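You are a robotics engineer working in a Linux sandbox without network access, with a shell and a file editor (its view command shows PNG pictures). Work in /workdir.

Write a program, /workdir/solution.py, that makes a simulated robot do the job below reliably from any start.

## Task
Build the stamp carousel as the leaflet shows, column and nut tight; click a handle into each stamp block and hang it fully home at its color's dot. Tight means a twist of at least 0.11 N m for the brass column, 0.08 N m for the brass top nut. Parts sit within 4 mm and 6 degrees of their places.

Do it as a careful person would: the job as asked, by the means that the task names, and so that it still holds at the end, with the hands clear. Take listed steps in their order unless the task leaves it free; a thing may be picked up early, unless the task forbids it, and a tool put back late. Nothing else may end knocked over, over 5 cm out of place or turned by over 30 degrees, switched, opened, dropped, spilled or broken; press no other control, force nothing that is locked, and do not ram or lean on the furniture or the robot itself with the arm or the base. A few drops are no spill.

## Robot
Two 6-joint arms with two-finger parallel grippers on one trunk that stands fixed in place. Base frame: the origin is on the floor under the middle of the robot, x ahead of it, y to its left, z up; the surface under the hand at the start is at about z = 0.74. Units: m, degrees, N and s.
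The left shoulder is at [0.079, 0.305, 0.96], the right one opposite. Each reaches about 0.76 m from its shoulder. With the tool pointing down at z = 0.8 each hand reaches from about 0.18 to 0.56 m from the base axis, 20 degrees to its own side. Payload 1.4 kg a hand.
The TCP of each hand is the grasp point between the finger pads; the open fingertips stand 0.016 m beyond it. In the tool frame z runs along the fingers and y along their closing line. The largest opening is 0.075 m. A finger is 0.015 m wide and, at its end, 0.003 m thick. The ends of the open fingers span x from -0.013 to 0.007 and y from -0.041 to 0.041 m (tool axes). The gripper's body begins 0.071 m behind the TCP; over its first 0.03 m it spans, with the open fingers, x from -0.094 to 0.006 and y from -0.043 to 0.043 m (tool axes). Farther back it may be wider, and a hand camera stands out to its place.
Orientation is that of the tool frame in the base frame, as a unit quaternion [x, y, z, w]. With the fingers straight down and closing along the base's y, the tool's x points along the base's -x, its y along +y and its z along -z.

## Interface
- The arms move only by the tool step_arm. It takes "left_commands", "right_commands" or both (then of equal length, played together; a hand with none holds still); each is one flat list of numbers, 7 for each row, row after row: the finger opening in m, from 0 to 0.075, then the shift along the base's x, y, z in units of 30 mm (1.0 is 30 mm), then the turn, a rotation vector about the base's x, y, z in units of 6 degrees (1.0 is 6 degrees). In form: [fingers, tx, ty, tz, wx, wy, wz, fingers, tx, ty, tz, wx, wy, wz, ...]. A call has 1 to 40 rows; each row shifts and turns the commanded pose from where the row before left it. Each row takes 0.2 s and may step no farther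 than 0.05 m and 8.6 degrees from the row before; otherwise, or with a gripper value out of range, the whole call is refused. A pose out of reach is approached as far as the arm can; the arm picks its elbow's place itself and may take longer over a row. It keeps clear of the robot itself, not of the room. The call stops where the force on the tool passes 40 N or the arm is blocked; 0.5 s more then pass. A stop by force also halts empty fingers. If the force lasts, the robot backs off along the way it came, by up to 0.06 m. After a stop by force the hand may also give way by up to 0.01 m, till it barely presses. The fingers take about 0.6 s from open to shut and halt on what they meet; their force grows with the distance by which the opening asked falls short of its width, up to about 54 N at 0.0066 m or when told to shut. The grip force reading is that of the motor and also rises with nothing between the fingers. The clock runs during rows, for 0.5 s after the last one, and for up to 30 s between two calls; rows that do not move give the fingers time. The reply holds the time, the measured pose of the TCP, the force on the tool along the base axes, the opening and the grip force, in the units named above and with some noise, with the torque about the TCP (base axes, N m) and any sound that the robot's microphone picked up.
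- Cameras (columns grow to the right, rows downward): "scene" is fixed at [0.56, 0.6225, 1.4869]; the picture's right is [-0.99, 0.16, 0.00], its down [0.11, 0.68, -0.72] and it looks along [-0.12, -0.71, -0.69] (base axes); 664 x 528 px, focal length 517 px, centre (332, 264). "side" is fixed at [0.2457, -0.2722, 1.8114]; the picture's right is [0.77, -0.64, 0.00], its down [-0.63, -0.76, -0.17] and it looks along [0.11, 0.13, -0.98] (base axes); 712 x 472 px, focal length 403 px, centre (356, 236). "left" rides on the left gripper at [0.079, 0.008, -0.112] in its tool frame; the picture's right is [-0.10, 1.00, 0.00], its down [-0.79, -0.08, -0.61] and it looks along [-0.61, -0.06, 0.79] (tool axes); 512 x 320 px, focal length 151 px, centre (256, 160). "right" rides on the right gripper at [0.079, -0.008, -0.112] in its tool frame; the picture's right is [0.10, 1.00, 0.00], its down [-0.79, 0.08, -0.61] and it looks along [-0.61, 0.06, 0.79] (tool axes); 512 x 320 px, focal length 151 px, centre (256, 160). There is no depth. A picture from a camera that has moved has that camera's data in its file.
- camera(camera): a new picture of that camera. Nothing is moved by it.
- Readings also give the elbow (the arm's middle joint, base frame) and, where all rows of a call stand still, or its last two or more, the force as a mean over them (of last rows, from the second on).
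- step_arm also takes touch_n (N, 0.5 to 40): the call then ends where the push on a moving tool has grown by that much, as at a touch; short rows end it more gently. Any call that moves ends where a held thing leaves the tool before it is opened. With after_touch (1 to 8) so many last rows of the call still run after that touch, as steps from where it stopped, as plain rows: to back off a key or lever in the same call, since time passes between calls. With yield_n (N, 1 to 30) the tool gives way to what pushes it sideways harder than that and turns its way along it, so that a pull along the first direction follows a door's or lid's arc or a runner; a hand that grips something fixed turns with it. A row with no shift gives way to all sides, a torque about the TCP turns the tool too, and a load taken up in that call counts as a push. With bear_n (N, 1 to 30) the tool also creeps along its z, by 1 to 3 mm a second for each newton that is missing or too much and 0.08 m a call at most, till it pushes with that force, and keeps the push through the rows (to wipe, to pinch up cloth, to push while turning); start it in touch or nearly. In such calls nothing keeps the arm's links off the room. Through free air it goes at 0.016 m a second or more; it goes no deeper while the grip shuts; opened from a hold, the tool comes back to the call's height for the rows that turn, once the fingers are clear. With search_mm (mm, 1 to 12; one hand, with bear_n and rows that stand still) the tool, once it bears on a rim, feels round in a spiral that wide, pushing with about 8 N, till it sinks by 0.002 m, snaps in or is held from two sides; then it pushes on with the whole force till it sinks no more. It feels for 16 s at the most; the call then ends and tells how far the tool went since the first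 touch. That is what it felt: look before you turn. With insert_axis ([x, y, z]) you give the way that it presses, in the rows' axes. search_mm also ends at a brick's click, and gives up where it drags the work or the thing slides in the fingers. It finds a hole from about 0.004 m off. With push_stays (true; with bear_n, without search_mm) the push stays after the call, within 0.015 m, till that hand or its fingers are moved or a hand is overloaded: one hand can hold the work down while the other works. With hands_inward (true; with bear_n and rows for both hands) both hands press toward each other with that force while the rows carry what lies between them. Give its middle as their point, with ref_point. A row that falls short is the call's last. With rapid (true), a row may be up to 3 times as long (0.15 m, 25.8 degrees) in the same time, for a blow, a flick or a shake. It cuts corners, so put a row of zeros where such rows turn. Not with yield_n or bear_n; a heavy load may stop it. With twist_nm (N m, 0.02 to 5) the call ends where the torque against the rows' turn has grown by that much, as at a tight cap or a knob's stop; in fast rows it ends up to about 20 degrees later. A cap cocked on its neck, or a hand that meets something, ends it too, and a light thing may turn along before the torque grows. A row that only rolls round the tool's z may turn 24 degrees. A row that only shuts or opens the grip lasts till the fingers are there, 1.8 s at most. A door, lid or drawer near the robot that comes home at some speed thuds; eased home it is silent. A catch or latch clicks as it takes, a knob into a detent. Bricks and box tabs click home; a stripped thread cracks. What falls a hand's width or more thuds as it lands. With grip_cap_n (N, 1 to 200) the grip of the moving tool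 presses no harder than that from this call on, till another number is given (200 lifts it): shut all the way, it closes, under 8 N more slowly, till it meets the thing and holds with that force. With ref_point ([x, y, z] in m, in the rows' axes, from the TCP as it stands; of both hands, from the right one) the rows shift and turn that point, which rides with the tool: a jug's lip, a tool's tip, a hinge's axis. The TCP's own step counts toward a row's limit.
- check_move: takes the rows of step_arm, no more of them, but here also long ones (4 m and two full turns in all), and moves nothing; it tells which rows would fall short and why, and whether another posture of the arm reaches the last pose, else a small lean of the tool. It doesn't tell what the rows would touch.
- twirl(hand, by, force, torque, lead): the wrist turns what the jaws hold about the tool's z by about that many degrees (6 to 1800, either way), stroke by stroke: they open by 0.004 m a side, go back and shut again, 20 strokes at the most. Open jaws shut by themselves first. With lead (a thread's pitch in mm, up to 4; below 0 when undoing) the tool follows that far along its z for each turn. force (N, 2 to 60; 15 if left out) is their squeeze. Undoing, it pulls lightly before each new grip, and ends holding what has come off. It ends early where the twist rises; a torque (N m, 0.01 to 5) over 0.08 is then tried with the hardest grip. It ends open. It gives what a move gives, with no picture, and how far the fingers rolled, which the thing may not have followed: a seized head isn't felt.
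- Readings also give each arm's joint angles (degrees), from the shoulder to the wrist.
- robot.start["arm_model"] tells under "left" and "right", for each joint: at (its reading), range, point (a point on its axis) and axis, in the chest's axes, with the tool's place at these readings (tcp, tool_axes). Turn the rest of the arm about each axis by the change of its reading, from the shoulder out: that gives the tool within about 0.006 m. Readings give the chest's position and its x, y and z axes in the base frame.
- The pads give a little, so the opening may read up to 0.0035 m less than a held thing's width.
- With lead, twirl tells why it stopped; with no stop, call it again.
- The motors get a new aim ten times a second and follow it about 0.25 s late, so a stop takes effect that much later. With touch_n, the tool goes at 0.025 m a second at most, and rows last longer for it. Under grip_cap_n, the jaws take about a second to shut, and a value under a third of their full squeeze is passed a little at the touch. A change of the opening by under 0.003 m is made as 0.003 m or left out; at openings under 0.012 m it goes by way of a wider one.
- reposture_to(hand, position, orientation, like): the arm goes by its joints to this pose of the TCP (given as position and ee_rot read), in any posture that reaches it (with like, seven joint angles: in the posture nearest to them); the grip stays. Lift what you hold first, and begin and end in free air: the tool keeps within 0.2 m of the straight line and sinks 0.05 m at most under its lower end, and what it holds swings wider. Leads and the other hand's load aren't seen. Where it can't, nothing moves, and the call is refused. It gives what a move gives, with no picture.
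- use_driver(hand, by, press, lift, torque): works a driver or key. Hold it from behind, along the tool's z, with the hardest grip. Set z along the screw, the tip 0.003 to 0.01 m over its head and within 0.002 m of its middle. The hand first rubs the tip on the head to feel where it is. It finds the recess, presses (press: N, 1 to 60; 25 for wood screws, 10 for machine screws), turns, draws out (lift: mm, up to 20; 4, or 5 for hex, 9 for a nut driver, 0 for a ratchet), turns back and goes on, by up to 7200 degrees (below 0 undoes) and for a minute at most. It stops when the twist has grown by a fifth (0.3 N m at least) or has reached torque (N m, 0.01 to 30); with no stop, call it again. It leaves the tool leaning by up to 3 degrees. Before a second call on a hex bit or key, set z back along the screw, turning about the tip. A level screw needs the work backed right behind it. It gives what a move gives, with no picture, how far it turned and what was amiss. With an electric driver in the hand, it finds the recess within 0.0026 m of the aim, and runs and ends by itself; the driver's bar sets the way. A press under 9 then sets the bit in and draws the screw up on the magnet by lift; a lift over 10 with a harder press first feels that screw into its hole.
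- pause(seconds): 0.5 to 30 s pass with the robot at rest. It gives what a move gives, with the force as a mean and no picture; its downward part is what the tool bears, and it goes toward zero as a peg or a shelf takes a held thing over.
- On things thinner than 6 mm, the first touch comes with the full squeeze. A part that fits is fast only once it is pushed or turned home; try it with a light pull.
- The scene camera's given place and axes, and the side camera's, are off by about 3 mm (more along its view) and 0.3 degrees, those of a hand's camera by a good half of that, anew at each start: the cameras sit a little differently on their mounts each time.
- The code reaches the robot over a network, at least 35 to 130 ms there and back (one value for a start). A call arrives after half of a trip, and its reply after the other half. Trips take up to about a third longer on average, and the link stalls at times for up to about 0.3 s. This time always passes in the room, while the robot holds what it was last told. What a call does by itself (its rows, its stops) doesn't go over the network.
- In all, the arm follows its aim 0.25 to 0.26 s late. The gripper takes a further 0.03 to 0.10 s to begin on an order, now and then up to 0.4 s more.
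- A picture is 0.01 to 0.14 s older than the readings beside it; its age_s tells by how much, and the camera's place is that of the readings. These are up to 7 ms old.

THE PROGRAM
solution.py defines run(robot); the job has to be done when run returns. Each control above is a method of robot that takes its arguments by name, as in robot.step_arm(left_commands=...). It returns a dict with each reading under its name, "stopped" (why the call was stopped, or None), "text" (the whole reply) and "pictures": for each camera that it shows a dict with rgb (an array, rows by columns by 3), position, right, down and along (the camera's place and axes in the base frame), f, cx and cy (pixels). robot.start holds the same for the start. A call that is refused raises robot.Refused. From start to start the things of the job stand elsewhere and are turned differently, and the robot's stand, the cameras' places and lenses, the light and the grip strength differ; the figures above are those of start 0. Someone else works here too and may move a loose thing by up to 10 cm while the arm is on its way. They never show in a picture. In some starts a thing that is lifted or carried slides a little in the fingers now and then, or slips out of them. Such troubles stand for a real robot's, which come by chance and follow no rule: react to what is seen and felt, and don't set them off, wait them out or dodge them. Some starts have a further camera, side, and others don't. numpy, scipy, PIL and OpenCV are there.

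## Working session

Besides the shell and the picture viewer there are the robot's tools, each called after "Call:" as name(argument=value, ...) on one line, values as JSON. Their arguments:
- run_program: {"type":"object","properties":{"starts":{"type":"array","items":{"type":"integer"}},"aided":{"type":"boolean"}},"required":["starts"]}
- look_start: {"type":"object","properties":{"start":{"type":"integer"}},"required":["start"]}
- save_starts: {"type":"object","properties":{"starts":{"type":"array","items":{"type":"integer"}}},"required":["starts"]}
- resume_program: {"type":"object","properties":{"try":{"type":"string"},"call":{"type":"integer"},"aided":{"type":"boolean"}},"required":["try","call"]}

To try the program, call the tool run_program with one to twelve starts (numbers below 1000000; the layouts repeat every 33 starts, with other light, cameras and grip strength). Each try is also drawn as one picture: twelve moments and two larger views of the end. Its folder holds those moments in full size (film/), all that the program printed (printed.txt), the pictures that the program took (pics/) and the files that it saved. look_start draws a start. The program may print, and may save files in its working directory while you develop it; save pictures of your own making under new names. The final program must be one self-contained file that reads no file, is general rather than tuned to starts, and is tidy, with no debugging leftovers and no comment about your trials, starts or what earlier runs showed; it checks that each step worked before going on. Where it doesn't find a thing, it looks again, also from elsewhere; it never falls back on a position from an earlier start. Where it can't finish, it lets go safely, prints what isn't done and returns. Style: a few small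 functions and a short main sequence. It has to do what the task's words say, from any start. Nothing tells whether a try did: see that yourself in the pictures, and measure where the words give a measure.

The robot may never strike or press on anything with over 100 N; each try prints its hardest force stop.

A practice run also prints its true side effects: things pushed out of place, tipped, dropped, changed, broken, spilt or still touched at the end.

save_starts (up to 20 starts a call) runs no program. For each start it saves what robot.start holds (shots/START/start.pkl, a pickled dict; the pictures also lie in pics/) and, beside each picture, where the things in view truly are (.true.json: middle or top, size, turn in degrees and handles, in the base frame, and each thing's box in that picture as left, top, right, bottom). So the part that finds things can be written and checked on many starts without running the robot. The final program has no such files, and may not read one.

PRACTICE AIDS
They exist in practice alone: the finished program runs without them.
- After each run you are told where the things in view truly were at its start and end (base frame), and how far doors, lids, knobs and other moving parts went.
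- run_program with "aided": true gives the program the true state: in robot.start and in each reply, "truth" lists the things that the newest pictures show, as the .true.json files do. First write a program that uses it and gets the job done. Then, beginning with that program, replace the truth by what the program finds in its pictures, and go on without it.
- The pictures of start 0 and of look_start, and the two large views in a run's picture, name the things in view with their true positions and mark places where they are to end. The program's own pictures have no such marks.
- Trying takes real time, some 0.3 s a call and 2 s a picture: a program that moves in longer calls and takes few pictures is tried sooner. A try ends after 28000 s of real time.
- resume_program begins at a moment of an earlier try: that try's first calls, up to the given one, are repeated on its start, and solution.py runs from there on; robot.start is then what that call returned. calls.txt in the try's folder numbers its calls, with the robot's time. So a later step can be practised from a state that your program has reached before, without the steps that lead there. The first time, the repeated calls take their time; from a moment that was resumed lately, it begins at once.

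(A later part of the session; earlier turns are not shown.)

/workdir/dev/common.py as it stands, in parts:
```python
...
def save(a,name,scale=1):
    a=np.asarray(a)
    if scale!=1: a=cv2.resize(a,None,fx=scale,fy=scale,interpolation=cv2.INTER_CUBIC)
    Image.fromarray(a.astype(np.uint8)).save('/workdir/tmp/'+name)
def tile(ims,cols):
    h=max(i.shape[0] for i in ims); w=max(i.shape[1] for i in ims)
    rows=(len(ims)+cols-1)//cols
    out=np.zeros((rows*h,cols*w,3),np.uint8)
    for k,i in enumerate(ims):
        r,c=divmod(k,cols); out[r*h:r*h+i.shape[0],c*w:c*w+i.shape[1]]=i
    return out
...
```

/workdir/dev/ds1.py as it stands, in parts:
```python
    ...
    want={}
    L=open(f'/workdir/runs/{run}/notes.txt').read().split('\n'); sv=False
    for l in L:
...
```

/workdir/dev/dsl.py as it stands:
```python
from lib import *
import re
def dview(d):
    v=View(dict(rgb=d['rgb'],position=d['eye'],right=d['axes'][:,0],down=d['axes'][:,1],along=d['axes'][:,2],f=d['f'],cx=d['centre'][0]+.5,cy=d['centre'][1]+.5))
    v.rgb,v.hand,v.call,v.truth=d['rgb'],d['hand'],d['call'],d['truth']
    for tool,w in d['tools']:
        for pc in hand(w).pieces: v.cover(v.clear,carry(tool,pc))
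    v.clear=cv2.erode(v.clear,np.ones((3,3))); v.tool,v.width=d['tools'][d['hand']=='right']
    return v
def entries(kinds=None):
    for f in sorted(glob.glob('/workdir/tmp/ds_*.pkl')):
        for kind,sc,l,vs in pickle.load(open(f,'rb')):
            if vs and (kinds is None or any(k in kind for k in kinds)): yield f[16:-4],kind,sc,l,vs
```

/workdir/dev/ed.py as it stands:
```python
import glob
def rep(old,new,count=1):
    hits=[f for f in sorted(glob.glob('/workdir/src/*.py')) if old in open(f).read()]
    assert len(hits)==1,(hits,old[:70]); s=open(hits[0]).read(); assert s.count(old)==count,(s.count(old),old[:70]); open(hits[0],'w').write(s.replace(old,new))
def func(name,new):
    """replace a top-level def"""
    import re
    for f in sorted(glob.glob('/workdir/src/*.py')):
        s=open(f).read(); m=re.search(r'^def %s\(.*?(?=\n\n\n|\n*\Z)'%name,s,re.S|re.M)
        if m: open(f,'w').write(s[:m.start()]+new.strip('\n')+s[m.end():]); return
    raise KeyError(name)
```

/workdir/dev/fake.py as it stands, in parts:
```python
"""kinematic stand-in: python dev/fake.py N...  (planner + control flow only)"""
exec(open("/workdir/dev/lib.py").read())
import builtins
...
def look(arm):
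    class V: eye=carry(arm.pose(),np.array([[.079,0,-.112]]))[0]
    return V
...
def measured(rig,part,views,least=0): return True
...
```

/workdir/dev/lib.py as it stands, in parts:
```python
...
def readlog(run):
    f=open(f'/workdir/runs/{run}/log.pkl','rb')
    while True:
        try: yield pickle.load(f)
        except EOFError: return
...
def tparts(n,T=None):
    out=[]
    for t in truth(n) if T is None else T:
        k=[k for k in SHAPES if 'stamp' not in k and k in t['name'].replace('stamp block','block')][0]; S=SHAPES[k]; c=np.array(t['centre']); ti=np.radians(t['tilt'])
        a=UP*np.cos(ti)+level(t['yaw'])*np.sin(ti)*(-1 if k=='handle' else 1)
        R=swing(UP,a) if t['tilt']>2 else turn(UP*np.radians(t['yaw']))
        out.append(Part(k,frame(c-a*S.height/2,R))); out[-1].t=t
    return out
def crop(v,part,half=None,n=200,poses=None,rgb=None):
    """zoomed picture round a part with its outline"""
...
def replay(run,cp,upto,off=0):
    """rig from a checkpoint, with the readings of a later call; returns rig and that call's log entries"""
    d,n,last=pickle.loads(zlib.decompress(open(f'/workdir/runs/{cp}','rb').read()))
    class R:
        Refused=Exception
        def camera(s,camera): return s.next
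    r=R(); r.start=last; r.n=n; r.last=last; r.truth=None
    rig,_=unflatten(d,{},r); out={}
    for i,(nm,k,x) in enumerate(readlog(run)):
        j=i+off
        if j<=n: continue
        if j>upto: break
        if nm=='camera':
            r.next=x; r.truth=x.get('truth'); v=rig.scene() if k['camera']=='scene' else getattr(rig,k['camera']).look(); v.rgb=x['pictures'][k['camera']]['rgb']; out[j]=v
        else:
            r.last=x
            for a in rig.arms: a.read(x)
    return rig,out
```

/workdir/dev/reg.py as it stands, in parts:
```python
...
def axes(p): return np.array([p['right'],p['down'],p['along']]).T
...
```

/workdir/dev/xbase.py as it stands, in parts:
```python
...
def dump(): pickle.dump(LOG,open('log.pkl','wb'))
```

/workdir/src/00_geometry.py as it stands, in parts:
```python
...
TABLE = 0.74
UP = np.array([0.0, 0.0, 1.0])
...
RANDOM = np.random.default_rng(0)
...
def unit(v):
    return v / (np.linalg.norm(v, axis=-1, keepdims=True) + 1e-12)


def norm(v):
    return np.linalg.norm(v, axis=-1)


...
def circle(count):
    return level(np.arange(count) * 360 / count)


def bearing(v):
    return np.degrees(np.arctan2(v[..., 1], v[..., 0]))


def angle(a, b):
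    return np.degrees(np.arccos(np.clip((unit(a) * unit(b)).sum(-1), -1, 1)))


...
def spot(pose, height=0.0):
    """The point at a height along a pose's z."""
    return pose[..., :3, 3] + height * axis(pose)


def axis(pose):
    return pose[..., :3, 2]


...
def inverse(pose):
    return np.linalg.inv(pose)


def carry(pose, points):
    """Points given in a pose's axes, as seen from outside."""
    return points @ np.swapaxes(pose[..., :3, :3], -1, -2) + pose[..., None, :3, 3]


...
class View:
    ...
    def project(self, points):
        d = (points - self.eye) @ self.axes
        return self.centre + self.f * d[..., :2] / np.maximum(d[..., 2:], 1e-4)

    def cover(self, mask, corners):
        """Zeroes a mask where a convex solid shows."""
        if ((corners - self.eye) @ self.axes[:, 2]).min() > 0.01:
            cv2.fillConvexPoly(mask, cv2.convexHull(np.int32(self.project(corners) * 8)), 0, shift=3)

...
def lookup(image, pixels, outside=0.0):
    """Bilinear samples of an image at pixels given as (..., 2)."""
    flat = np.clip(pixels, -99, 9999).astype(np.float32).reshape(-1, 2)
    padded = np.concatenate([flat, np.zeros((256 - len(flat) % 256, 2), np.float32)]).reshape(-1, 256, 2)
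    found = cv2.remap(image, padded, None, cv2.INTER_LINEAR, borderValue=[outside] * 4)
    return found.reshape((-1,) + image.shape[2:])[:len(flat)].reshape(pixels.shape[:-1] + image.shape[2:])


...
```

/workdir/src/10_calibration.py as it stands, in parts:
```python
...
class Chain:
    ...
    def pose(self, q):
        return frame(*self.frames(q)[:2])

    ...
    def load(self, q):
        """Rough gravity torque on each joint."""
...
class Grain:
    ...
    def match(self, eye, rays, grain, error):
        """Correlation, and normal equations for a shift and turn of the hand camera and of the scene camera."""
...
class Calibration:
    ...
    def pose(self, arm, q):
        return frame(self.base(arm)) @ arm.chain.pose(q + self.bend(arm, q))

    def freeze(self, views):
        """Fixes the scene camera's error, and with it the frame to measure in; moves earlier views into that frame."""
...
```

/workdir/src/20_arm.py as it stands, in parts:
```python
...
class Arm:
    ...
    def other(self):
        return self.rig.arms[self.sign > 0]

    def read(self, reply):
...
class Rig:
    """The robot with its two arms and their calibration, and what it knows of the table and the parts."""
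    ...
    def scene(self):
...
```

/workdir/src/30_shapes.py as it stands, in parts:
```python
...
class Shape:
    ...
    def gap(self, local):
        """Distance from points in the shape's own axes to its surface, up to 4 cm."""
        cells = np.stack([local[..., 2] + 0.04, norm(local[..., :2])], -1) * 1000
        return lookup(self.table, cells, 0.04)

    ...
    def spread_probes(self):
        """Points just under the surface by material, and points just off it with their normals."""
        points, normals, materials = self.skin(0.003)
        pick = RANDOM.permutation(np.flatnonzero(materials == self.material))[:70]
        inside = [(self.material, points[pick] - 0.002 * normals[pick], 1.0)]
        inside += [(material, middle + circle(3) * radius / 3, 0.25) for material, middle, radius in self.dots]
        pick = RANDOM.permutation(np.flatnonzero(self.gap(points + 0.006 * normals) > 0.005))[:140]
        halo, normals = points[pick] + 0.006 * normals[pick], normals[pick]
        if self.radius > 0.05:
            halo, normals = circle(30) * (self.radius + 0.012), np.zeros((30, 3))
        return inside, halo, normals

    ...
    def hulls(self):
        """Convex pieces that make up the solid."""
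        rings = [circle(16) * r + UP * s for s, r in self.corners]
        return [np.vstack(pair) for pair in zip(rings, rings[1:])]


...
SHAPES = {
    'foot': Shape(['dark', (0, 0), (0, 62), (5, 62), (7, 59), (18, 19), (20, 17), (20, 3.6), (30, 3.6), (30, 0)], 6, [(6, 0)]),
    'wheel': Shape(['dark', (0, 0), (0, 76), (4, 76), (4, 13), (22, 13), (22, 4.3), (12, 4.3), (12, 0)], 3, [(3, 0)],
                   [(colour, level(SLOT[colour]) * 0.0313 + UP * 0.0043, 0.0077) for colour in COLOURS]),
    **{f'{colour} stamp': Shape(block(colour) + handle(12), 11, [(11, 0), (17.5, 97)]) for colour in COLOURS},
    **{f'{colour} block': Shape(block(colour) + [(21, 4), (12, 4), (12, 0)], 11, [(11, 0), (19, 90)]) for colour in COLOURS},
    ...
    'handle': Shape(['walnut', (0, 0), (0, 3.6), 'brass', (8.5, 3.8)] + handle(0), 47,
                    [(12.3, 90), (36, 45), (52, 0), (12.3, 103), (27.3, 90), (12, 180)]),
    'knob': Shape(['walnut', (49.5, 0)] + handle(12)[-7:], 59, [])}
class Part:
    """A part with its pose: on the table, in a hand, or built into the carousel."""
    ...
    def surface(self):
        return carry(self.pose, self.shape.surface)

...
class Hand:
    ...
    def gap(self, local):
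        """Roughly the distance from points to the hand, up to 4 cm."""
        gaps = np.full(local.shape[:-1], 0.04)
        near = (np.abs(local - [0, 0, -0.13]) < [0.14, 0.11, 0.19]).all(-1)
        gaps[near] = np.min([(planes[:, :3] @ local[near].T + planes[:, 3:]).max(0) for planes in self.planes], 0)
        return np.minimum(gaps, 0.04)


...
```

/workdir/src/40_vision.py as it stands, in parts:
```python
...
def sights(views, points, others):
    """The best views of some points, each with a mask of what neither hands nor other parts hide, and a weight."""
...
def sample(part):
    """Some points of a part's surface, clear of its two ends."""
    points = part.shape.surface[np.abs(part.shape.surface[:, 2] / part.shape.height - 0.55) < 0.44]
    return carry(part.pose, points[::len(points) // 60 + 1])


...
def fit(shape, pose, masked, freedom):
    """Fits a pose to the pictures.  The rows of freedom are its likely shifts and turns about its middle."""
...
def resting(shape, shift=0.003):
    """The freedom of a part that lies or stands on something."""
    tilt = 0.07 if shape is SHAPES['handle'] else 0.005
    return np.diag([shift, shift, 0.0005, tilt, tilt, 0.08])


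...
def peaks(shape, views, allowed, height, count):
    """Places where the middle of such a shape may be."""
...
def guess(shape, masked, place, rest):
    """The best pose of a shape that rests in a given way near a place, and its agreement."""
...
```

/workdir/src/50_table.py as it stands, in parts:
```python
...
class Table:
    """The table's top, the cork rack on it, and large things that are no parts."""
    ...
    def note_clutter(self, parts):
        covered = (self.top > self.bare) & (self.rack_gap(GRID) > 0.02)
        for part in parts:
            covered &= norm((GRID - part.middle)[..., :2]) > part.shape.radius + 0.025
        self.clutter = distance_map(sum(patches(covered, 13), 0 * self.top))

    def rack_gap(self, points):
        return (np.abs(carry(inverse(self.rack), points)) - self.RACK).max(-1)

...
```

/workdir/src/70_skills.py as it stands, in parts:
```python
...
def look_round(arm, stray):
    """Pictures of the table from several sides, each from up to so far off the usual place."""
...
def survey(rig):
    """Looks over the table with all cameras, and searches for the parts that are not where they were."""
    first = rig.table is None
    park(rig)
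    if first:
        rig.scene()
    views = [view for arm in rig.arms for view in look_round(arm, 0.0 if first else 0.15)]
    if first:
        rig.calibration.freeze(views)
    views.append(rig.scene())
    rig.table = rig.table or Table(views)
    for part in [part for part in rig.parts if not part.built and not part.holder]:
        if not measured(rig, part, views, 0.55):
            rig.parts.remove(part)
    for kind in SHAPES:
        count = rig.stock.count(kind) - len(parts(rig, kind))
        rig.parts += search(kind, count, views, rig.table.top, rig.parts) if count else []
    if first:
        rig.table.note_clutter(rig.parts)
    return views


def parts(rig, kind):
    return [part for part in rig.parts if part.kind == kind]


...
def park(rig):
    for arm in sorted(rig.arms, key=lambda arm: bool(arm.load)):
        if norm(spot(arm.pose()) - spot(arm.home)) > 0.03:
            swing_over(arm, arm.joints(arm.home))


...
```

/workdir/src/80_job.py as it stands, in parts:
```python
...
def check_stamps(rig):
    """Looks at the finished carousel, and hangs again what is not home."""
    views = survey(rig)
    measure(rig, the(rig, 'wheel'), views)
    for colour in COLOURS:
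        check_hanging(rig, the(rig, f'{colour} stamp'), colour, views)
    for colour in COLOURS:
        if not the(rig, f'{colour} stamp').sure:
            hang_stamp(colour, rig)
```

View /workdir/start0/pics/000_scene.png

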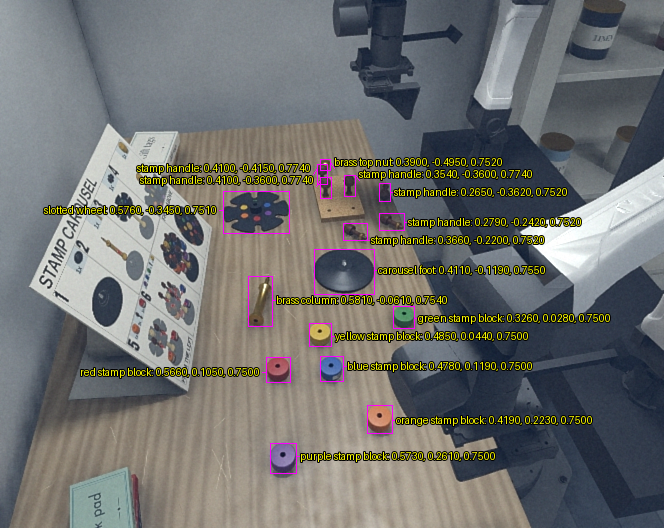

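```bash
cd /workdir; cat > dev/ds2.py <<'EOF'
"""dataset of surveys: views, table, truth"""
from lib import *
import re
for run in sys.argv[1:]:
    L=open(f'/workdir/runs/{run}/notes.txt').read().split('\n')
    marks=[int(m[1]) for l in L for m in [re.match(r'#(\d+) t=\d+ survey',l)] if m]
    class R:
        Refused=Exception
        def camera(s,camera): return s.next
    r=R(); out=[]; V=None; first=True
    for j,(nm,k,x) in enumerate(readlog(run)):
        if j==0: r.start=x; rig=Rig(r)
        if j and nm=='camera':
            r.next=x; c=k['camera']
            if c=='scene' and V and first: rig.calibration.freeze(V)
            if c=='scene' or V is not None or j%3==0:
                v=rig.scene() if c=='scene' else getattr(rig,c).look(); v.rgb=x['pictures'][c]['rgb']; v.hand=c; v.tools=[(a.pose(),a.width) for a in rig.arms]; v.truth=x['truth']
                if V is not None and (c!='scene' or V): V.append(v)
            if c=='scene' and V:
                if first: rig.table=Table(V)
                first=False; T=[]
                for v in V: T+=[t for t in v.truth if not any(t['name']==o['name'] and norm(np.subtract(t['centre'],o['centre']))<0.004 for o in T)]
                out.append((j,[dict(rgb=v.rgb,eye=v.eye,axes=v.axes,f=v.f,centre=v.centre,hand=v.hand,truth=None,tools=v.tools,call=j) for v in V],T)); V=None
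                if len(out)>=4 or j>marks[-1]: break
        elif j:
            for a in rig.arms: a.read(x)
        if j in marks: V=[]
    pickle.dump((rig.table.__dict__,out),open(f'/workdir/tmp/sv_{run}.pkl','wb')); print(run,[o[0] for o in out],flush=True)
EOF
(python dev/ds2.py 030_start0 030_start3 030_start4 030_start6 030_start7 029_start1 029_start2 > tmp/a.txt 2>&1 & python dev/ds2.py 030_start8 030_start9 030_start10 030_start11 030_start12 029_start5 > tmp/b.txt 2>&1; wait); cat tmp/a.txt tmp/b.txt
```

```text
030_start0 [22, 62, 154, 290]
030_start3 [22, 599, 745, 797]
030_start4 [22, 385, 464, 503]
030_start6 [22, 59, 78, 97]
030_start7 [22, 257, 403, 424]
029_start1 [22, 311, 427, 538]
029_start2 [22, 63, 663, 686]
030_start8 [22, 41, 60, 79]
030_start9 [22, 61, 233, 569]
030_start10 [22, 446, 756, 813]
030_start11 [22, 113, 419, 641]
030_start12 [22, 60, 79, 98]
029_start5 [22, 339, 451, 651]
```

```bash
cd /workdir; cp -r src old/src_before_D; python - <<'EOF'
import sys; sys.path.insert(0,'/workdir/dev')
from ed import *
rep("""        pick = RANDOM.permutation(np.flatnonzero(materials == self.material))[:70]
        inside = [(self.material, points[pick] - 0.002 * normals[pick], 1.0)]
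        inside += [(material, middle + circle(3) * radius / 3, 0.25) for material, middle, radius in self.dots]
""","""        inside = [(material, middle + circle(3) * radius / 3, 0.25) for material, middle, radius in self.dots]
        for material in sorted(set(materials) - {'dark'} | {self.material}):
            importance = 1.0 if material == self.material else 0.25
            pick = RANDOM.permutation(np.flatnonzero(materials == material))[:int(70 * importance)]
            inside.append((material, points[pick] - 0.002 * normals[pick], importance))
""")
func('search','''
def unlikely(table, shape, pose):
    """What speaks against a pose in which a part floats over the table and the rack, or sinks into them."""
    points = carry(pose, shape.surface[norm(shape.surface[:, :2]) > 0.004])
    return 30 * max(abs(np.minimum(points[:, 2] - TABLE, table.rack_gap(points)).min()) - 0.003, 0)


def search(kind, count, views, table, known):
    """Finds up to so many parts of a kind, clear of those that are known."""
    shape, likely, found = SHAPES[kind], [], []
    for rank, rest in enumerate(shape.rests):
        for place in peaks(shape, views, table.top, rest[0], count + 3):
            score, pose = guess(shape, sights(views, place + circle(8) * shape.radius, known), place, rest)
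            likely.append((score - rank * (0.015 if kind == 'handle' else 0.2) - unlikely(table, shape, pose), pose))
    for score, pose in sorted(likely, key=lambda entry: -entry[0]):
        part = Part(kind, pose)
        core = carry(pose, UP * np.linspace(0.2, 0.9, 6)[:, None] * shape.height)
        apart = all(other.shape.gap(carry(inverse(other.pose), core)).min() > 0.003 for other in known + found)
        if score > 0.1 and apart and len(found) < count:
            part.pose, part.score = fit(shape, pose, sights(views, sample(part), known + found), resting(shape))
            if part.score - unlikely(table, shape, part.pose) > 0.35:
                found.append(part)
    return found
''')
rep("search(kind, count, views, rig.table.top, rig.parts)","search(kind, count, views, rig.table, rig.parts)")
EOF
cat > dev/s7.py <<'EOF'
"""handle search on logged surveys"""
from dsl import *
def sview(d):
    h=d['hand']; d=dict(d,hand='left' if h=='scene' else h); return dview(d)
for f in sorted(glob.glob('/workdir/tmp/sv_*.pkl'))[int(sys.argv[1])::2]:
    td,S=pickle.load(open(f,'rb')); tb=object.__new__(Table); tb.__dict__=td
    for j,ds,T in S[:1] if any(k in f for k in ('start6','start8','start12')) else S:
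        V=[sview(d) for d in ds]; H=[t for t in T if 'handle' in t['name']]
        hs=[t for t in H if t['centre'][2]<0.78 and not any('block' in o['name'] and norm(np.subtract(o['centre'],t['centre']))<0.035 and abs(t['tilt']-o['tilt'])<5 for o in T)]
        known=[p for p in tparts(0,[t for t in T if not any(k in t['name'] for k in ('handle','rack','column'))])]
        known+=tparts(0,[t for t in H if t not in hs and t['tilt']<10])
        t0=time.process_time(); F=search('handle',len(hs),V,tb,known) if hs else []; out=[]
        for t in hs:
            p=min(F,key=lambda p:norm(spot(p.pose,0.0295)-t['centre'])) if F else None
            d=norm(spot(p.pose,0.0295)-t['centre'])*1000 if p else 99; ti=angle(axis(p.pose),UP) if p else 0
            bad=d>8 or abs(ti-t['tilt'])>9
            out.append(('**%d/%d d%.0f %.2f u%.2f**'%(t['tilt'],ti,d,p.score,unlikely(tb,p.shape,p.pose)) if d<35 else '**MISSING %d %s**'%(t['tilt'],np.round(t['centre'],2))) if bad else '%.2f'%p.score)
        print(f[16:-4],j,len(F),'/',len(hs),*out,'%.0fs'%(time.process_time()-t0),flush=True)
EOF
(python dev/s7.py 0 > tmp/a.txt 2>&1 & python dev/s7.py 1 > tmp/b.txt 2>&1; wait); cat tmp/a.txt tmp/b.txt | sort
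```

```text
                      ~~~~~~^^^^^^^^^^^^^^^^^^^^^^^^^^^^^^^^^^^^^^^^^^^^^^^^^^^^^^^^^^^^^^^^^^^^^^^^^^^^^^^^^
      ~~~~~~~~~~~~~~~~~~~~~~~~~~~~~~~~~~~~~~~~~~~~~~~~~~~~~~~~~~~~~~~~~~~~~~~~~~~~~~~~~~~~~~~~~^^^
    k=[k for k in SHAPES if 'stamp' not in k and k in t['name'].replace('stamp block','block')][0]; S=SHAPES[k]; c=np.array(t['centre']); ti=np.radians(t['tilt'])
    known=[p for p in tparts(0,[t for t in T if not any(k in t['name'] for k in ('handle','rack','column'))])]
  File "/workdir/dev/lib.py", line 31, in tparts
  File "/workdir/dev/s7.py", line 10, in <module>
029_start1 22 6 / 6 0.63 0.61 0.68 0.69 0.58 0.65 6s
029_start1 311 6 / 6 0.61 0.57 0.58 0.39 0.57 0.54 6s
029_start1 427 6 / 6 0.65 0.61 0.65 0.59 0.54 0.67 5s
029_start1 538 6 / 6 0.65 0.57 0.62 0.55 0.55 0.61 7s
029_start2 22 6 / 6 0.66 0.65 0.56 0.63 0.57 0.60 9s
029_start2 63 6 / 6 0.69 0.60 0.63 0.66 0.58 0.62 8s
029_start2 663 2 / 3 0.60 0.70 **MISSING 0 [ 0.42 -0.21  0.75]** 7s
029_start2 686 2 / 3 0.61 0.66 **MISSING 0 [ 0.42 -0.21  0.75]** 7s
029_start5 22 6 / 6 0.63 0.56 0.63 0.50 0.49 0.58 7s
029_start5 339 6 / 6 0.68 0.58 0.56 0.48 0.51 0.60 7s
029_start5 451 6 / 6 0.68 0.56 0.63 0.45 0.45 0.60 6s
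029_start5 651 5 / 5 0.66 0.55 0.59 0.51 0.62 6s
030_start0 154 6 / 6 0.61 0.62 0.56 0.61 0.60 0.65 7s
030_start0 22 6 / 6 0.66 0.60 0.58 0.58 0.59 0.61 5s
030_start0 290 6 / 6 0.62 0.59 0.55 0.59 0.54 0.58 8s
030_start0 62 6 / 6 0.65 0.64 0.58 0.67 0.62 0.64 6s
030_start10 22 6 / 6 0.55 0.50 0.60 0.54 0.47 0.62 7s
030_start10 446 4 / 4 0.53 0.62 0.62 0.64 5s
030_start10 756 0 / 0 0s
030_start10 813 1 / 1 0.59 3s
030_start11 113 6 / 6 0.67 0.62 0.58 0.66 0.55 0.65 6s
030_start11 22 6 / 6 0.66 0.63 0.64 0.67 0.57 0.67 7s
030_start11 419 6 / 6 0.69 0.45 0.64 0.69 0.62 0.70 6s
030_start11 641 3 / 4 0.73 **MISSING 90 [ 0.28 -0.27  0.75]** 0.44 0.51 11s
030_start12 22 6 / 6 0.65 0.37 0.61 0.65 0.55 0.57 7s
030_start3 22 6 / 6 0.50 **MISSING 82 [ 0.35 -0.34  0.75]** 0.55 0.57 0.51 0.67 7s
030_start3 599 3 / 3 0.46 0.42 0.55 5s
030_start3 745 2 / 2 0.68 0.63 4s
030_start3 797 2 / 2 0.46 0.61 4s
030_start4 22 6 / 6 0.66 0.58 0.73 0.71 0.64 0.63 7s
030_start6 22 6 / 6 0.68 0.63 0.66 0.57 0.64 0.62 8s
030_start8 22 6 / 6 0.70 0.60 0.64 0.70 0.60 0.64 8s
IndexError: list index out of range
Traceback (most recent call last):
```

```bash
cd /workdir; sed -i "s/if not any(k in t\['name'\] for k in ('handle','rack','column'))/if any(k in t['name'] for k in ('block','wheel','foot','nut'))/" dev/s7.py; cat > dev/s8.py <<'EOF'
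from dsl import *
ims=[]
for a in sys.argv[1:]:
    run,j,x,y=a.split(':'); td,S=pickle.load(open(f'/workdir/tmp/sv_{run}.pkl','rb')); tb=object.__new__(Table); tb.__dict__=td
    _,ds,T=[s for s in S if s[0]==int(j)][0]; V=[dview(dict(d,hand='left' if d['hand']=='scene' else d['hand'])) for d in ds]
    t=min([t for t in T if 'handle' in t['name']],key=lambda t:norm(np.subtract(t['centre'][:2],[float(x),float(y)]))); print(t)
    p=tparts(0,[t])[0]; known=[p for p in tparts(0,[t for t in T if any(k in t['name'] for k in ('block','wheel','foot','nut'))])]
    F=search('handle',6,V,tb,known); print([(np.round(spot(f.pose,.0295),3),round(f.score,2),round(unlikely(tb,f.shape,f.pose),2)) for f in F])
    M=sights(V,sample(p),[]); pose,s=fit(p.shape,p.pose,M,resting(p.shape)); print('from truth',s,unlikely(tb,p.shape,pose),unlikely(tb,p.shape,p.pose))
    for v,_,_ in M:
        ims.append(crop(v,p,0.07,250,[(pose,(0,255,0))]+[(f.pose,(255,0,255)) for f in F]))
        for c in v.project(carry(tb.rack,np.array([[x,y,1] for x in np.linspace(-1,1,30) for y in (-1,1)]+[[y,x,1] for x in np.linspace(-1,1,50) for y in (-1,1)])*tb.RACK)):
            cc=spot(p.pose,.0295); u=v.project(cc); h=0.07*v.f/((cc-v.eye)@v.axes[:,2]); q=(c-u)*125/h+125
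            if (q>0).all() and (q<249).all(): ims[-1][int(q[1]),int(q[0])]=(0,255,255)
    ims+=[ims[-1]*0]*(4-len(M))
save(tile(ims,4),'n1.png')
EOF
python dev/s8.py 030_start3:22:0.35:-0.34 030_start11:641:0.28:-0.27 029_start2:663:0.42:-0.21
```

```text
{'name': 'stamp handle', 'centre': [0.351, -0.339, 0.751], 'size': [0.025, 0.025, 0.059], 'yaw': 160.0, 'tilt': 82, 'foot_top_z': [0.732, 0.769]}
[(array([ 0.371, -0.498,  0.753]), np.float64(0.67), 0), (array([ 0.537, -0.376,  0.753]), np.float64(0.57), 0), (array([ 0.333, -0.429,  0.753]), np.float64(0.55), 0), (array([ 0.323, -0.243,  0.753]), np.float64(0.5), 0), (array([ 0.447, -0.41 ,  0.776]), np.float64(0.5), 0), (array([ 0.371, -0.486,  0.764]), np.float64(0.56), 0)]
from truth 0.381923756722362 0 0.1713004590353317
{'name': 'stamp handle', 'centre': [0.279, -0.272, 0.752], 'size': [0.025, 0.025, 0.059], 'yaw': 84.0, 'tilt': 90, 'foot_top_z': [0.739, 0.766]}
[(array([ 0.304, -0.181,  0.753]), np.float64(0.73), 0), (array([ 0.369, -0.454,  0.75 ]), np.float64(0.51), 0), (array([ 0.292, -0.392,  0.753]), np.float64(0.44), 0)]
from truth 0.17689899334096948 0 0
{'name': 'handle rack', 'centre': [0.42, -0.21, 0.747], 'size': [0.16, 0.1, 0.014], 'yaw': -90.0, 'tilt': 0, 'foot_top_z': [0.74, 0.754]}
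[(array([ 0.561, -0.046,  0.751]), np.float64(0.7), 0), (array([ 0.39 , -0.268,  0.775]), np.float64(0.6), 0)]
from truth 0.029451241548404755 0.33185447240143173 0.32625000000000204
```

View /workdir/tmp/n1.png

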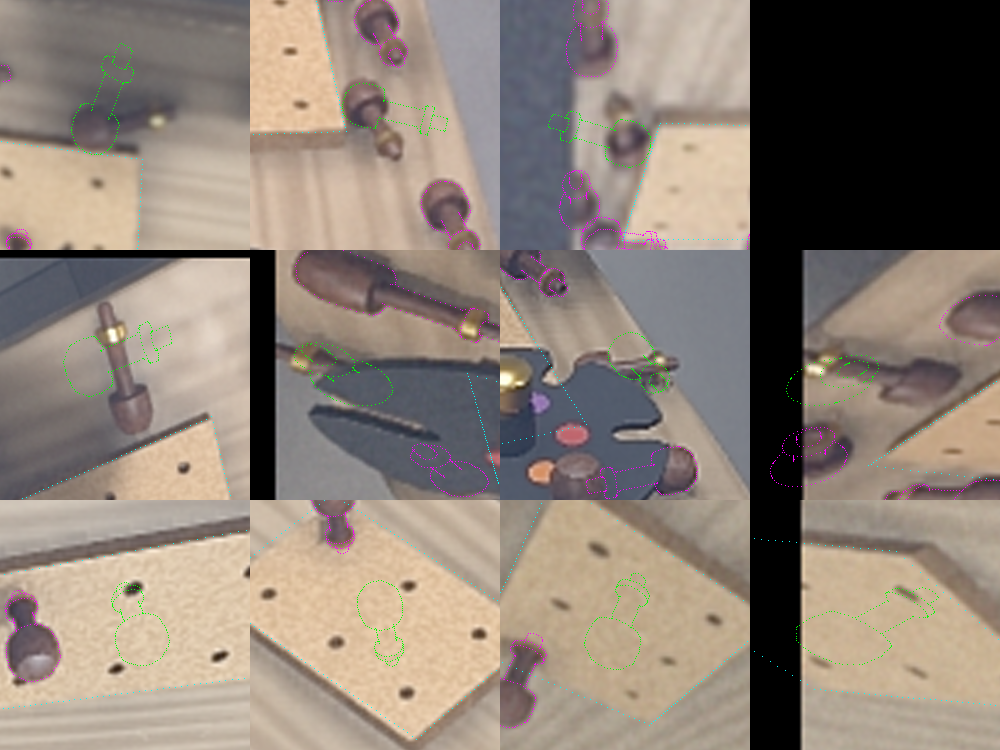

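```bash
cd /workdir; sed -i "s/H=\[t for t in T if 'handle' in t\['name'\]\]/H=[t for t in T if 'stamp handle' in t['name']]/" dev/s7.py; cat > dev/s9.py <<'EOF'
from dsl import *
for a in sys.argv[1:]:
    run,j,x,y=a.split(':'); td,S=pickle.load(open(f'/workdir/tmp/sv_{run}.pkl','rb')); tb=object.__new__(Table); tb.__dict__=td
    _,ds,T=[s for s in S if s[0]==int(j)][0]; V=[dview(dict(d,hand='left' if d['hand']=='scene' else d['hand'])) for d in ds]
    known=[p for p in tparts(0,[t for t in T if any(k in t['name'] for k in ('block','wheel','foot','nut'))])]; shape=SHAPES['handle']
    print(a)
    for rest in shape.rests:
        P=peaks(shape,V,tb.top,rest[0],30)
        for i,place in enumerate(P):
            if norm(place[:2]-[float(x),float(y)])<0.035:
                score,pose=guess(shape,sights(V,place+circle(8)*shape.radius,known),place,rest); p=Part('handle',pose)
                p2,s2=fit(shape,pose,sights(V,sample(p),known),resting(shape))
                print(rest,i,'/',len(P),place,'%.2f'%score,'u%.2f'%unlikely(tb,shape,pose),spot(pose,.0295),'%.0f'%bearing(axis(pose)),'fit %.2f'%s2,'u%.2f'%unlikely(tb,shape,p2))
EOF
python dev/s9.py 030_start3:22:0.35:-0.34 030_start11:641:0.28:-0.27
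```

```text
030_start3:22:0.35:-0.34
(12.3, 90) 4 / 30 [ 0.354 -0.352  0.752] 0.44 u0.00 [ 0.349 -0.341  0.752] -75 fit 0.44 u0.00
(36, 45) 15 / 30 [ 0.338 -0.352  0.776] 0.34 u0.03 [ 0.342 -0.339  0.764] -96 fit 0.33 u0.01
(36, 45) 19 / 30 [ 0.362 -0.336  0.776] 0.29 u0.03 [ 0.355 -0.334  0.764] 70 fit 0.28 u0.05
(36, 45) 25 / 30 [ 0.358 -0.312  0.776] 0.30 u0.03 [ 0.355 -0.333  0.764] 70 fit 0.28 u0.04
(52, 0) 10 / 30 [ 0.33  -0.348  0.792] 0.22 u0.32 [ 0.329 -0.347  0.774] 0 fit 0.19 u0.31
(52, 0) 16 / 30 [ 0.366 -0.312  0.792] 0.19 u0.28 [ 0.36  -0.308  0.774] 0 fit 0.15 u0.26
(12.3, 103) 4 / 30 [ 0.354 -0.352  0.752] 0.44 u0.00 [ 0.351 -0.34   0.756] -82 fit 0.41 u0.00
(27.3, 90) 3 / 30 [ 0.354 -0.352  0.767] 0.30 u0.15 [ 0.353 -0.334  0.767] -100 fit 0.27 u0.19
(27.3, 90) 26 / 30 [ 0.354 -0.32   0.767] 0.23 u0.00 [ 0.356 -0.343  0.767] 69 fit 0.21 u0.01
(12, 180) 4 / 30 [ 0.354 -0.352  0.752] 0.40 u0.00 [ 0.35  -0.357  0.77 ] -152 fit 0.39 u0.00
030_start11:641:0.28:-0.27
(12.3, 90) 4 / 30 [ 0.274 -0.276  0.752] 0.22 u0.00 [ 0.254 -0.27   0.752] -23 fit 0.18 u0.00
(36, 45) 16 / 30 [ 0.298 -0.26   0.776] 0.30 u0.03 [ 0.298 -0.268  0.764] 111 fit 0.27 u0.02
(52, 0) 8 / 30 [ 0.282 -0.272  0.792] 0.21 u0.32 [ 0.283 -0.273  0.774] 0 fit 0.18 u0.30
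(12.3, 103) 4 / 30 [ 0.274 -0.276  0.752] 0.24 u0.00 [ 0.273 -0.266  0.756] -69 fit 0.17 u0.00
(27.3, 90) 6 / 30 [ 0.294 -0.272  0.767] 0.32 u0.28 [ 0.275 -0.272  0.767] -5 fit 0.48 u0.15
(12, 180) 3 / 30 [ 0.274 -0.276  0.752] 0.23 u0.00 [ 0.279 -0.273  0.77 ] -42 fit 0.33 u0.00
```

```bash
cd /workdir; python - <<'EOF'
import sys; sys.path.insert(0,'/workdir/dev')
from ed import *
func('sights','''
def blot(view, mask, part):
    for hull in part.shape.hulls():
        view.cover(mask, carry(part.pose, hull))


def sights(views, points, others=()):
    """The best views of some points, each with a mask of what neither hands nor other parts hide, and a weight."""
    found, centre = [], points.mean(0)
    for view in views:
        depth, mask = (centre - view.eye) @ view.axes[:, 2], view.clear.copy()
        rays = points[:, None] + unit(view.eye - points)[:, None] * np.arange(0.006, 0.2, 0.003)[:, None]
        for other in others:
            if norm(other.middle - centre) < 0.3 and other.shape.gap(carry(inverse(other.pose), rays)).min() < 0:
                blot(view, mask, other)
        weight, clear = min(view.f / depth / 800, 1.0), lookup(mask, view.project(points)).mean()
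        if depth > 0.03 and clear > 0.02:
            found.append((weight * clear, (view, mask, weight)))
    return [entry for _, entry in sorted(found, key=lambda entry: -entry[0])[:4]]
''')
func('search','''
def search(kind, count, views, table, known):
    """Finds up to so many parts of a kind, clear of those that are known, and blots them out of the pictures."""
    shape, likely, found = SHAPES[kind], [], []
    for rank, rest in enumerate(shape.rests):
        for place in peaks(shape, views, table.top, rest[0], count + 3):
            score, pose = guess(shape, sights(views, place + circle(8) * shape.radius), place, rest)
            likely.append((score - rank * (0.015 if kind == 'handle' else 0.2) - unlikely(table, shape, pose), pose))
    for score, pose in sorted(likely, key=lambda entry: -entry[0]):
        part = Part(kind, pose)
        core = carry(pose, UP * np.linspace(0.2, 0.9, 6)[:, None] * shape.height)
        apart = all(other.shape.gap(carry(inverse(other.pose), core)).min() > 0.003 for other in known + found)
        if score > 0.1 and apart and len(found) < count:
            part.pose, part.score = fit(shape, pose, sights(views, sample(part)), resting(shape))
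            if part.score - unlikely(table, shape, part.pose) > 0.3:
                found.append(part)
                for view in views:
                    blot(view, view.clear, part)
    return found
''')
func('survey','''
def look_everywhere(rig):
    """Pictures of the table from all cameras.  The first ones fix the frame that all is measured in."""
    first = rig.table is None
    park(rig)
    if first:
        rig.scene()
    views = [view for arm in rig.arms for view in look_round(arm, 0.0 if first else 0.15)]
    if first:
        rig.calibration.freeze(views)
    return views + [rig.scene()]


def survey(rig):
    """Looks over the table, and searches for the parts that are not where they were."""
    first, views = rig.table is None, look_everywhere(rig)
    rig.table = rig.table or Table(views)
    for part in [part for part in rig.parts if not part.built and not part.holder]:
        if not measured(rig, part, views, 0.5):
            rig.parts.remove(part)
    for view, part in product(views, rig.parts):
        blot(view, view.clear, part)
    for kind in SHAPES:
        count = rig.stock.count(kind) - len(parts(rig, kind))
        rig.parts += search(kind, count, views, rig.table, rig.parts) if count else []
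    if first:
        rig.table.note_clutter(rig.parts)
''')
rep("    views = survey(rig)\n","    views = look_everywhere(rig)\n")
EOF
python - <<'EOF'
s=open('/workdir/dev/s7.py').read()
s=s.replace("        t0=time","""        if j==22:
            known=[]; V0=V; TP=tparts(0,[t for t in T if any(k in t['name'] for k in ('block','wheel','foot','nut','column'))])
            for kind in SHAPES:
                if 'stamp' in kind or kind in('handle','knob'): continue
                F=search(kind,1,V,tb,known); known+=F; t=[p for p in TP if p.kind==kind]
                if not F or t and norm(spot(F[0].pose,F[0].shape.height/2)-t[0].t['centre'])>0.008 or F[0].score<0.45: print('   ',kind,[(p.score,spot(p.pose,p.shape.height/2)) for p in F],t and t[0].t['centre'])
        else:
            for v,p in product(V,known): blot(v,v.clear,p)
        t0=time""")
open('/workdir/dev/s7.py','w').write(s)
EOF
(python dev/s7.py 0 > tmp/a.txt 2>&1 & python dev/s7.py 1 > tmp/b.txt 2>&1; wait); cat tmp/a.txt tmp/b.txt
```

```text
029_start1 22 6 / 6 0.63 0.61 0.68 0.69 0.60 0.65 5s
029_start1 311 6 / 6 0.61 0.57 0.59 **82/95 d34 0.46 u0.00** 0.58 0.65 5s
029_start1 427 6 / 6 0.66 0.61 0.65 0.60 0.53 0.68 4s
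029_start1 538 6 / 6 0.65 0.57 0.62 0.57 0.55 0.61 4s
029_start5 22 6 / 6 0.63 0.56 0.63 0.50 0.45 0.58 5s
029_start5 339 6 / 6 0.67 0.58 0.56 0.42 0.49 0.60 5s
029_start5 451 6 / 6 0.68 0.55 0.63 0.46 0.40 0.60 5s
029_start5 651 5 / 5 0.66 0.55 0.59 0.48 0.62 5s
030_start10 22 6 / 6 0.55 0.50 0.60 0.54 0.47 0.62 5s
030_start10 446 4 / 4 0.53 0.62 0.63 0.64 4s
030_start10 756 0 / 0 0s
030_start10 813 1 / 1 0.59 3s
030_start12 22 6 / 6 0.65 0.37 0.61 0.65 0.55 0.57 6s
030_start4 22 6 / 6 0.66 0.57 0.73 0.71 0.65 0.63 6s
030_start4 385 5 / 5 0.63 0.56 0.76 0.58 0.64 6s
030_start4 464 4 / 4 0.57 0.71 0.67 0.56 5s
030_start4 503 4 / 4 0.61 0.66 0.61 0.69 4s
030_start7 22 6 / 6 0.62 0.53 0.54 0.61 0.51 0.63 5s
030_start7 257 6 / 6 0.67 0.63 0.65 0.59 0.63 0.61 5s
030_start7 403 6 / 6 0.63 0.63 0.65 0.58 0.63 0.67 5s
030_start7 424 6 / 6 0.64 0.58 0.61 0.59 0.59 0.67 5s
030_start9 22 6 / 6 0.52 0.51 0.56 0.55 0.54 0.58 5s
030_start9 61 6 / 6 0.56 0.53 0.53 0.58 0.60 0.60 6s
030_start9 233 6 / 6 0.55 0.55 0.51 0.48 0.52 0.57 5s
030_start9 569 4 / 4 0.52 0.55 0.64 0.54 5s
029_start2 22 6 / 6 0.66 0.65 0.53 0.63 0.58 0.60 7s
029_start2 63 6 / 6 0.69 0.60 0.62 0.66 0.60 0.62 8s
029_start2 663 2 / 2 0.60 0.70 3s
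029_start2 686 2 / 2 0.60 0.66 2s
    nut [(np.float64(0.610791068544112), array([ 0.389, -0.504,  0.753]))] [0.39, -0.495, 0.752]
030_start0 22 6 / 6 0.66 0.60 0.58 0.58 **0/0 d8 0.60 u0.00** 0.61 4s
030_start0 62 6 / 6 0.65 0.64 0.58 0.67 0.62 0.63 4s
030_start0 154 6 / 6 0.61 0.62 0.56 0.61 0.59 0.64 5s
030_start0 290 6 / 6 0.63 0.59 0.55 0.59 0.55 0.59 5s
030_start11 22 6 / 6 0.66 0.63 0.64 0.67 0.56 0.67 5s
030_start11 113 6 / 6 0.67 0.62 0.59 0.66 0.54 0.65 5s
030_start11 419 6 / 6 0.69 0.49 0.64 0.68 0.64 0.70 5s
030_start11 641 4 / 4 0.71 0.59 0.58 0.63 6s
030_start3 22 6 / 6 0.50 0.44 0.55 0.57 0.50 0.67 5s
030_start3 599 3 / 3 0.46 0.42 0.55 4s
030_start3 745 2 / 2 0.68 0.63 3s
030_start3 797 2 / 2 0.59 0.63 3s
030_start6 22 6 / 6 0.68 0.63 0.66 **82/178 d28 0.42 u0.00** 0.64 0.62 5s
030_start8 22 6 / 6 0.70 0.60 0.64 0.71 0.60 0.64 6s
```

```bash
cd /workdir; python - <<'EOF'
import sys; sys.path.insert(0,'/workdir/dev')
from ed import *
rep("[(12.3, 90), (36, 45), (52, 0), (12.3, 103), (27.3, 90), (12, 180)]","[(12.3, 90), (52, 0), (12.3, 82), (12.3, 101), (36, 45), (27.3, 90), (12, 180)]")
s=open('/workdir/dev/s9.py').read()
s=s.replace("    print(a)\n","""    t=min([t for t in T if t['tilt']==82],key=lambda t:norm(np.subtract(t['centre'][:2],[float(x),float(y)]))); x,y,_=t['centre']; print(a,t)
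    for v,p in product(V,known): blot(v,v.clear,p)
    known=[]
""")
open('/workdir/dev/s9.py','w').write(s)
EOF
python dev/s9.py 029_start1:311:0.35:-0.34 030_start6:22:0.28:-0.27
```

```text
029_start1:311:0.35:-0.34 {'name': 'stamp handle', 'centre': [0.395, -0.255, 0.751], 'size': [0.025, 0.025, 0.059], 'yaw': 86.0, 'tilt': 82, 'foot_top_z': [0.73, 0.772]}
(12.3, 90) 3 / 30 [ 0.414 -0.264  0.752] 0.59 u0.00 [ 0.427 -0.26   0.752] -170 fit 0.46 u0.00
(52, 0) 1 / 30 [ 0.402 -0.236  0.792] 0.27 u0.32 [ 0.402 -0.231  0.774] 0 fit 0.26 u0.31
(52, 0) 13 / 30 [ 0.378 -0.26   0.792] 0.30 u0.32 [ 0.379 -0.258  0.774] 0 fit 0.27 u0.31
(12.3, 82) 3 / 30 [ 0.414 -0.264  0.752] 0.56 u0.00 [ 0.428 -0.262  0.75 ] -180 fit 0.48 u0.00
(12.3, 101) 3 / 30 [ 0.414 -0.264  0.752] 0.57 u0.00 [ 0.427 -0.256  0.756] -159 fit 0.45 u0.00
(36, 45) 2 / 30 [ 0.406 -0.252  0.776] 0.46 u0.00 [ 0.41  -0.261  0.764] 103 fit 0.38 u0.02
(27.3, 90) 0 / 30 [ 0.406 -0.26   0.767] 0.40 u0.14 [ 0.415 -0.248  0.767] -129 fit 0.29 u0.13
(12, 180) 3 / 30 [ 0.414 -0.264  0.752] 0.51 u0.00 [ 0.41  -0.262  0.77 ] 86 fit 0.51 u0.00
030_start6:22:0.28:-0.27 {'name': 'stamp handle', 'centre': [0.514, -0.105, 0.751], 'size': [0.025, 0.025, 0.059], 'yaw': 174.0, 'tilt': 82, 'foot_top_z': [0.734, 0.768]}
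(12.3, 90) 3 / 30 [ 0.502 -0.096  0.752] 0.68 u0.00 [ 0.494 -0.08   0.752] -63 fit 0.63 u0.00
(12.3, 82) 3 / 30 [ 0.502 -0.096  0.752] 0.59 u0.00 [ 0.495 -0.078  0.75 ] -70 fit 0.55 u0.00
(12.3, 101) 3 / 30 [ 0.502 -0.096  0.752] 0.64 u0.00 [ 0.494 -0.08   0.756] -62 fit 0.57 u0.00
(36, 45) 14 / 30 [ 0.49  -0.096  0.776] 0.41 u0.03 [ 0.487 -0.075  0.764] -85 fit 0.27 u0.03
(27.3, 90) 4 / 30 [ 0.494 -0.092  0.767] 0.45 u0.36 [ 0.487 -0.079  0.767] -57 fit 0.34 u0.35
(12, 180) 3 / 30 [ 0.502 -0.096  0.752] 0.44 u0.00 [ 0.501 -0.093  0.77 ] 132 fit 0.43 u0.00
```

```bash
cd /workdir; python dev/s8.py 029_start1:311:0.395:-0.255 030_start6:22:0.514:-0.105 030_start12:22:0.0:0.0 > /dev/null
```

```text
(no output)
```

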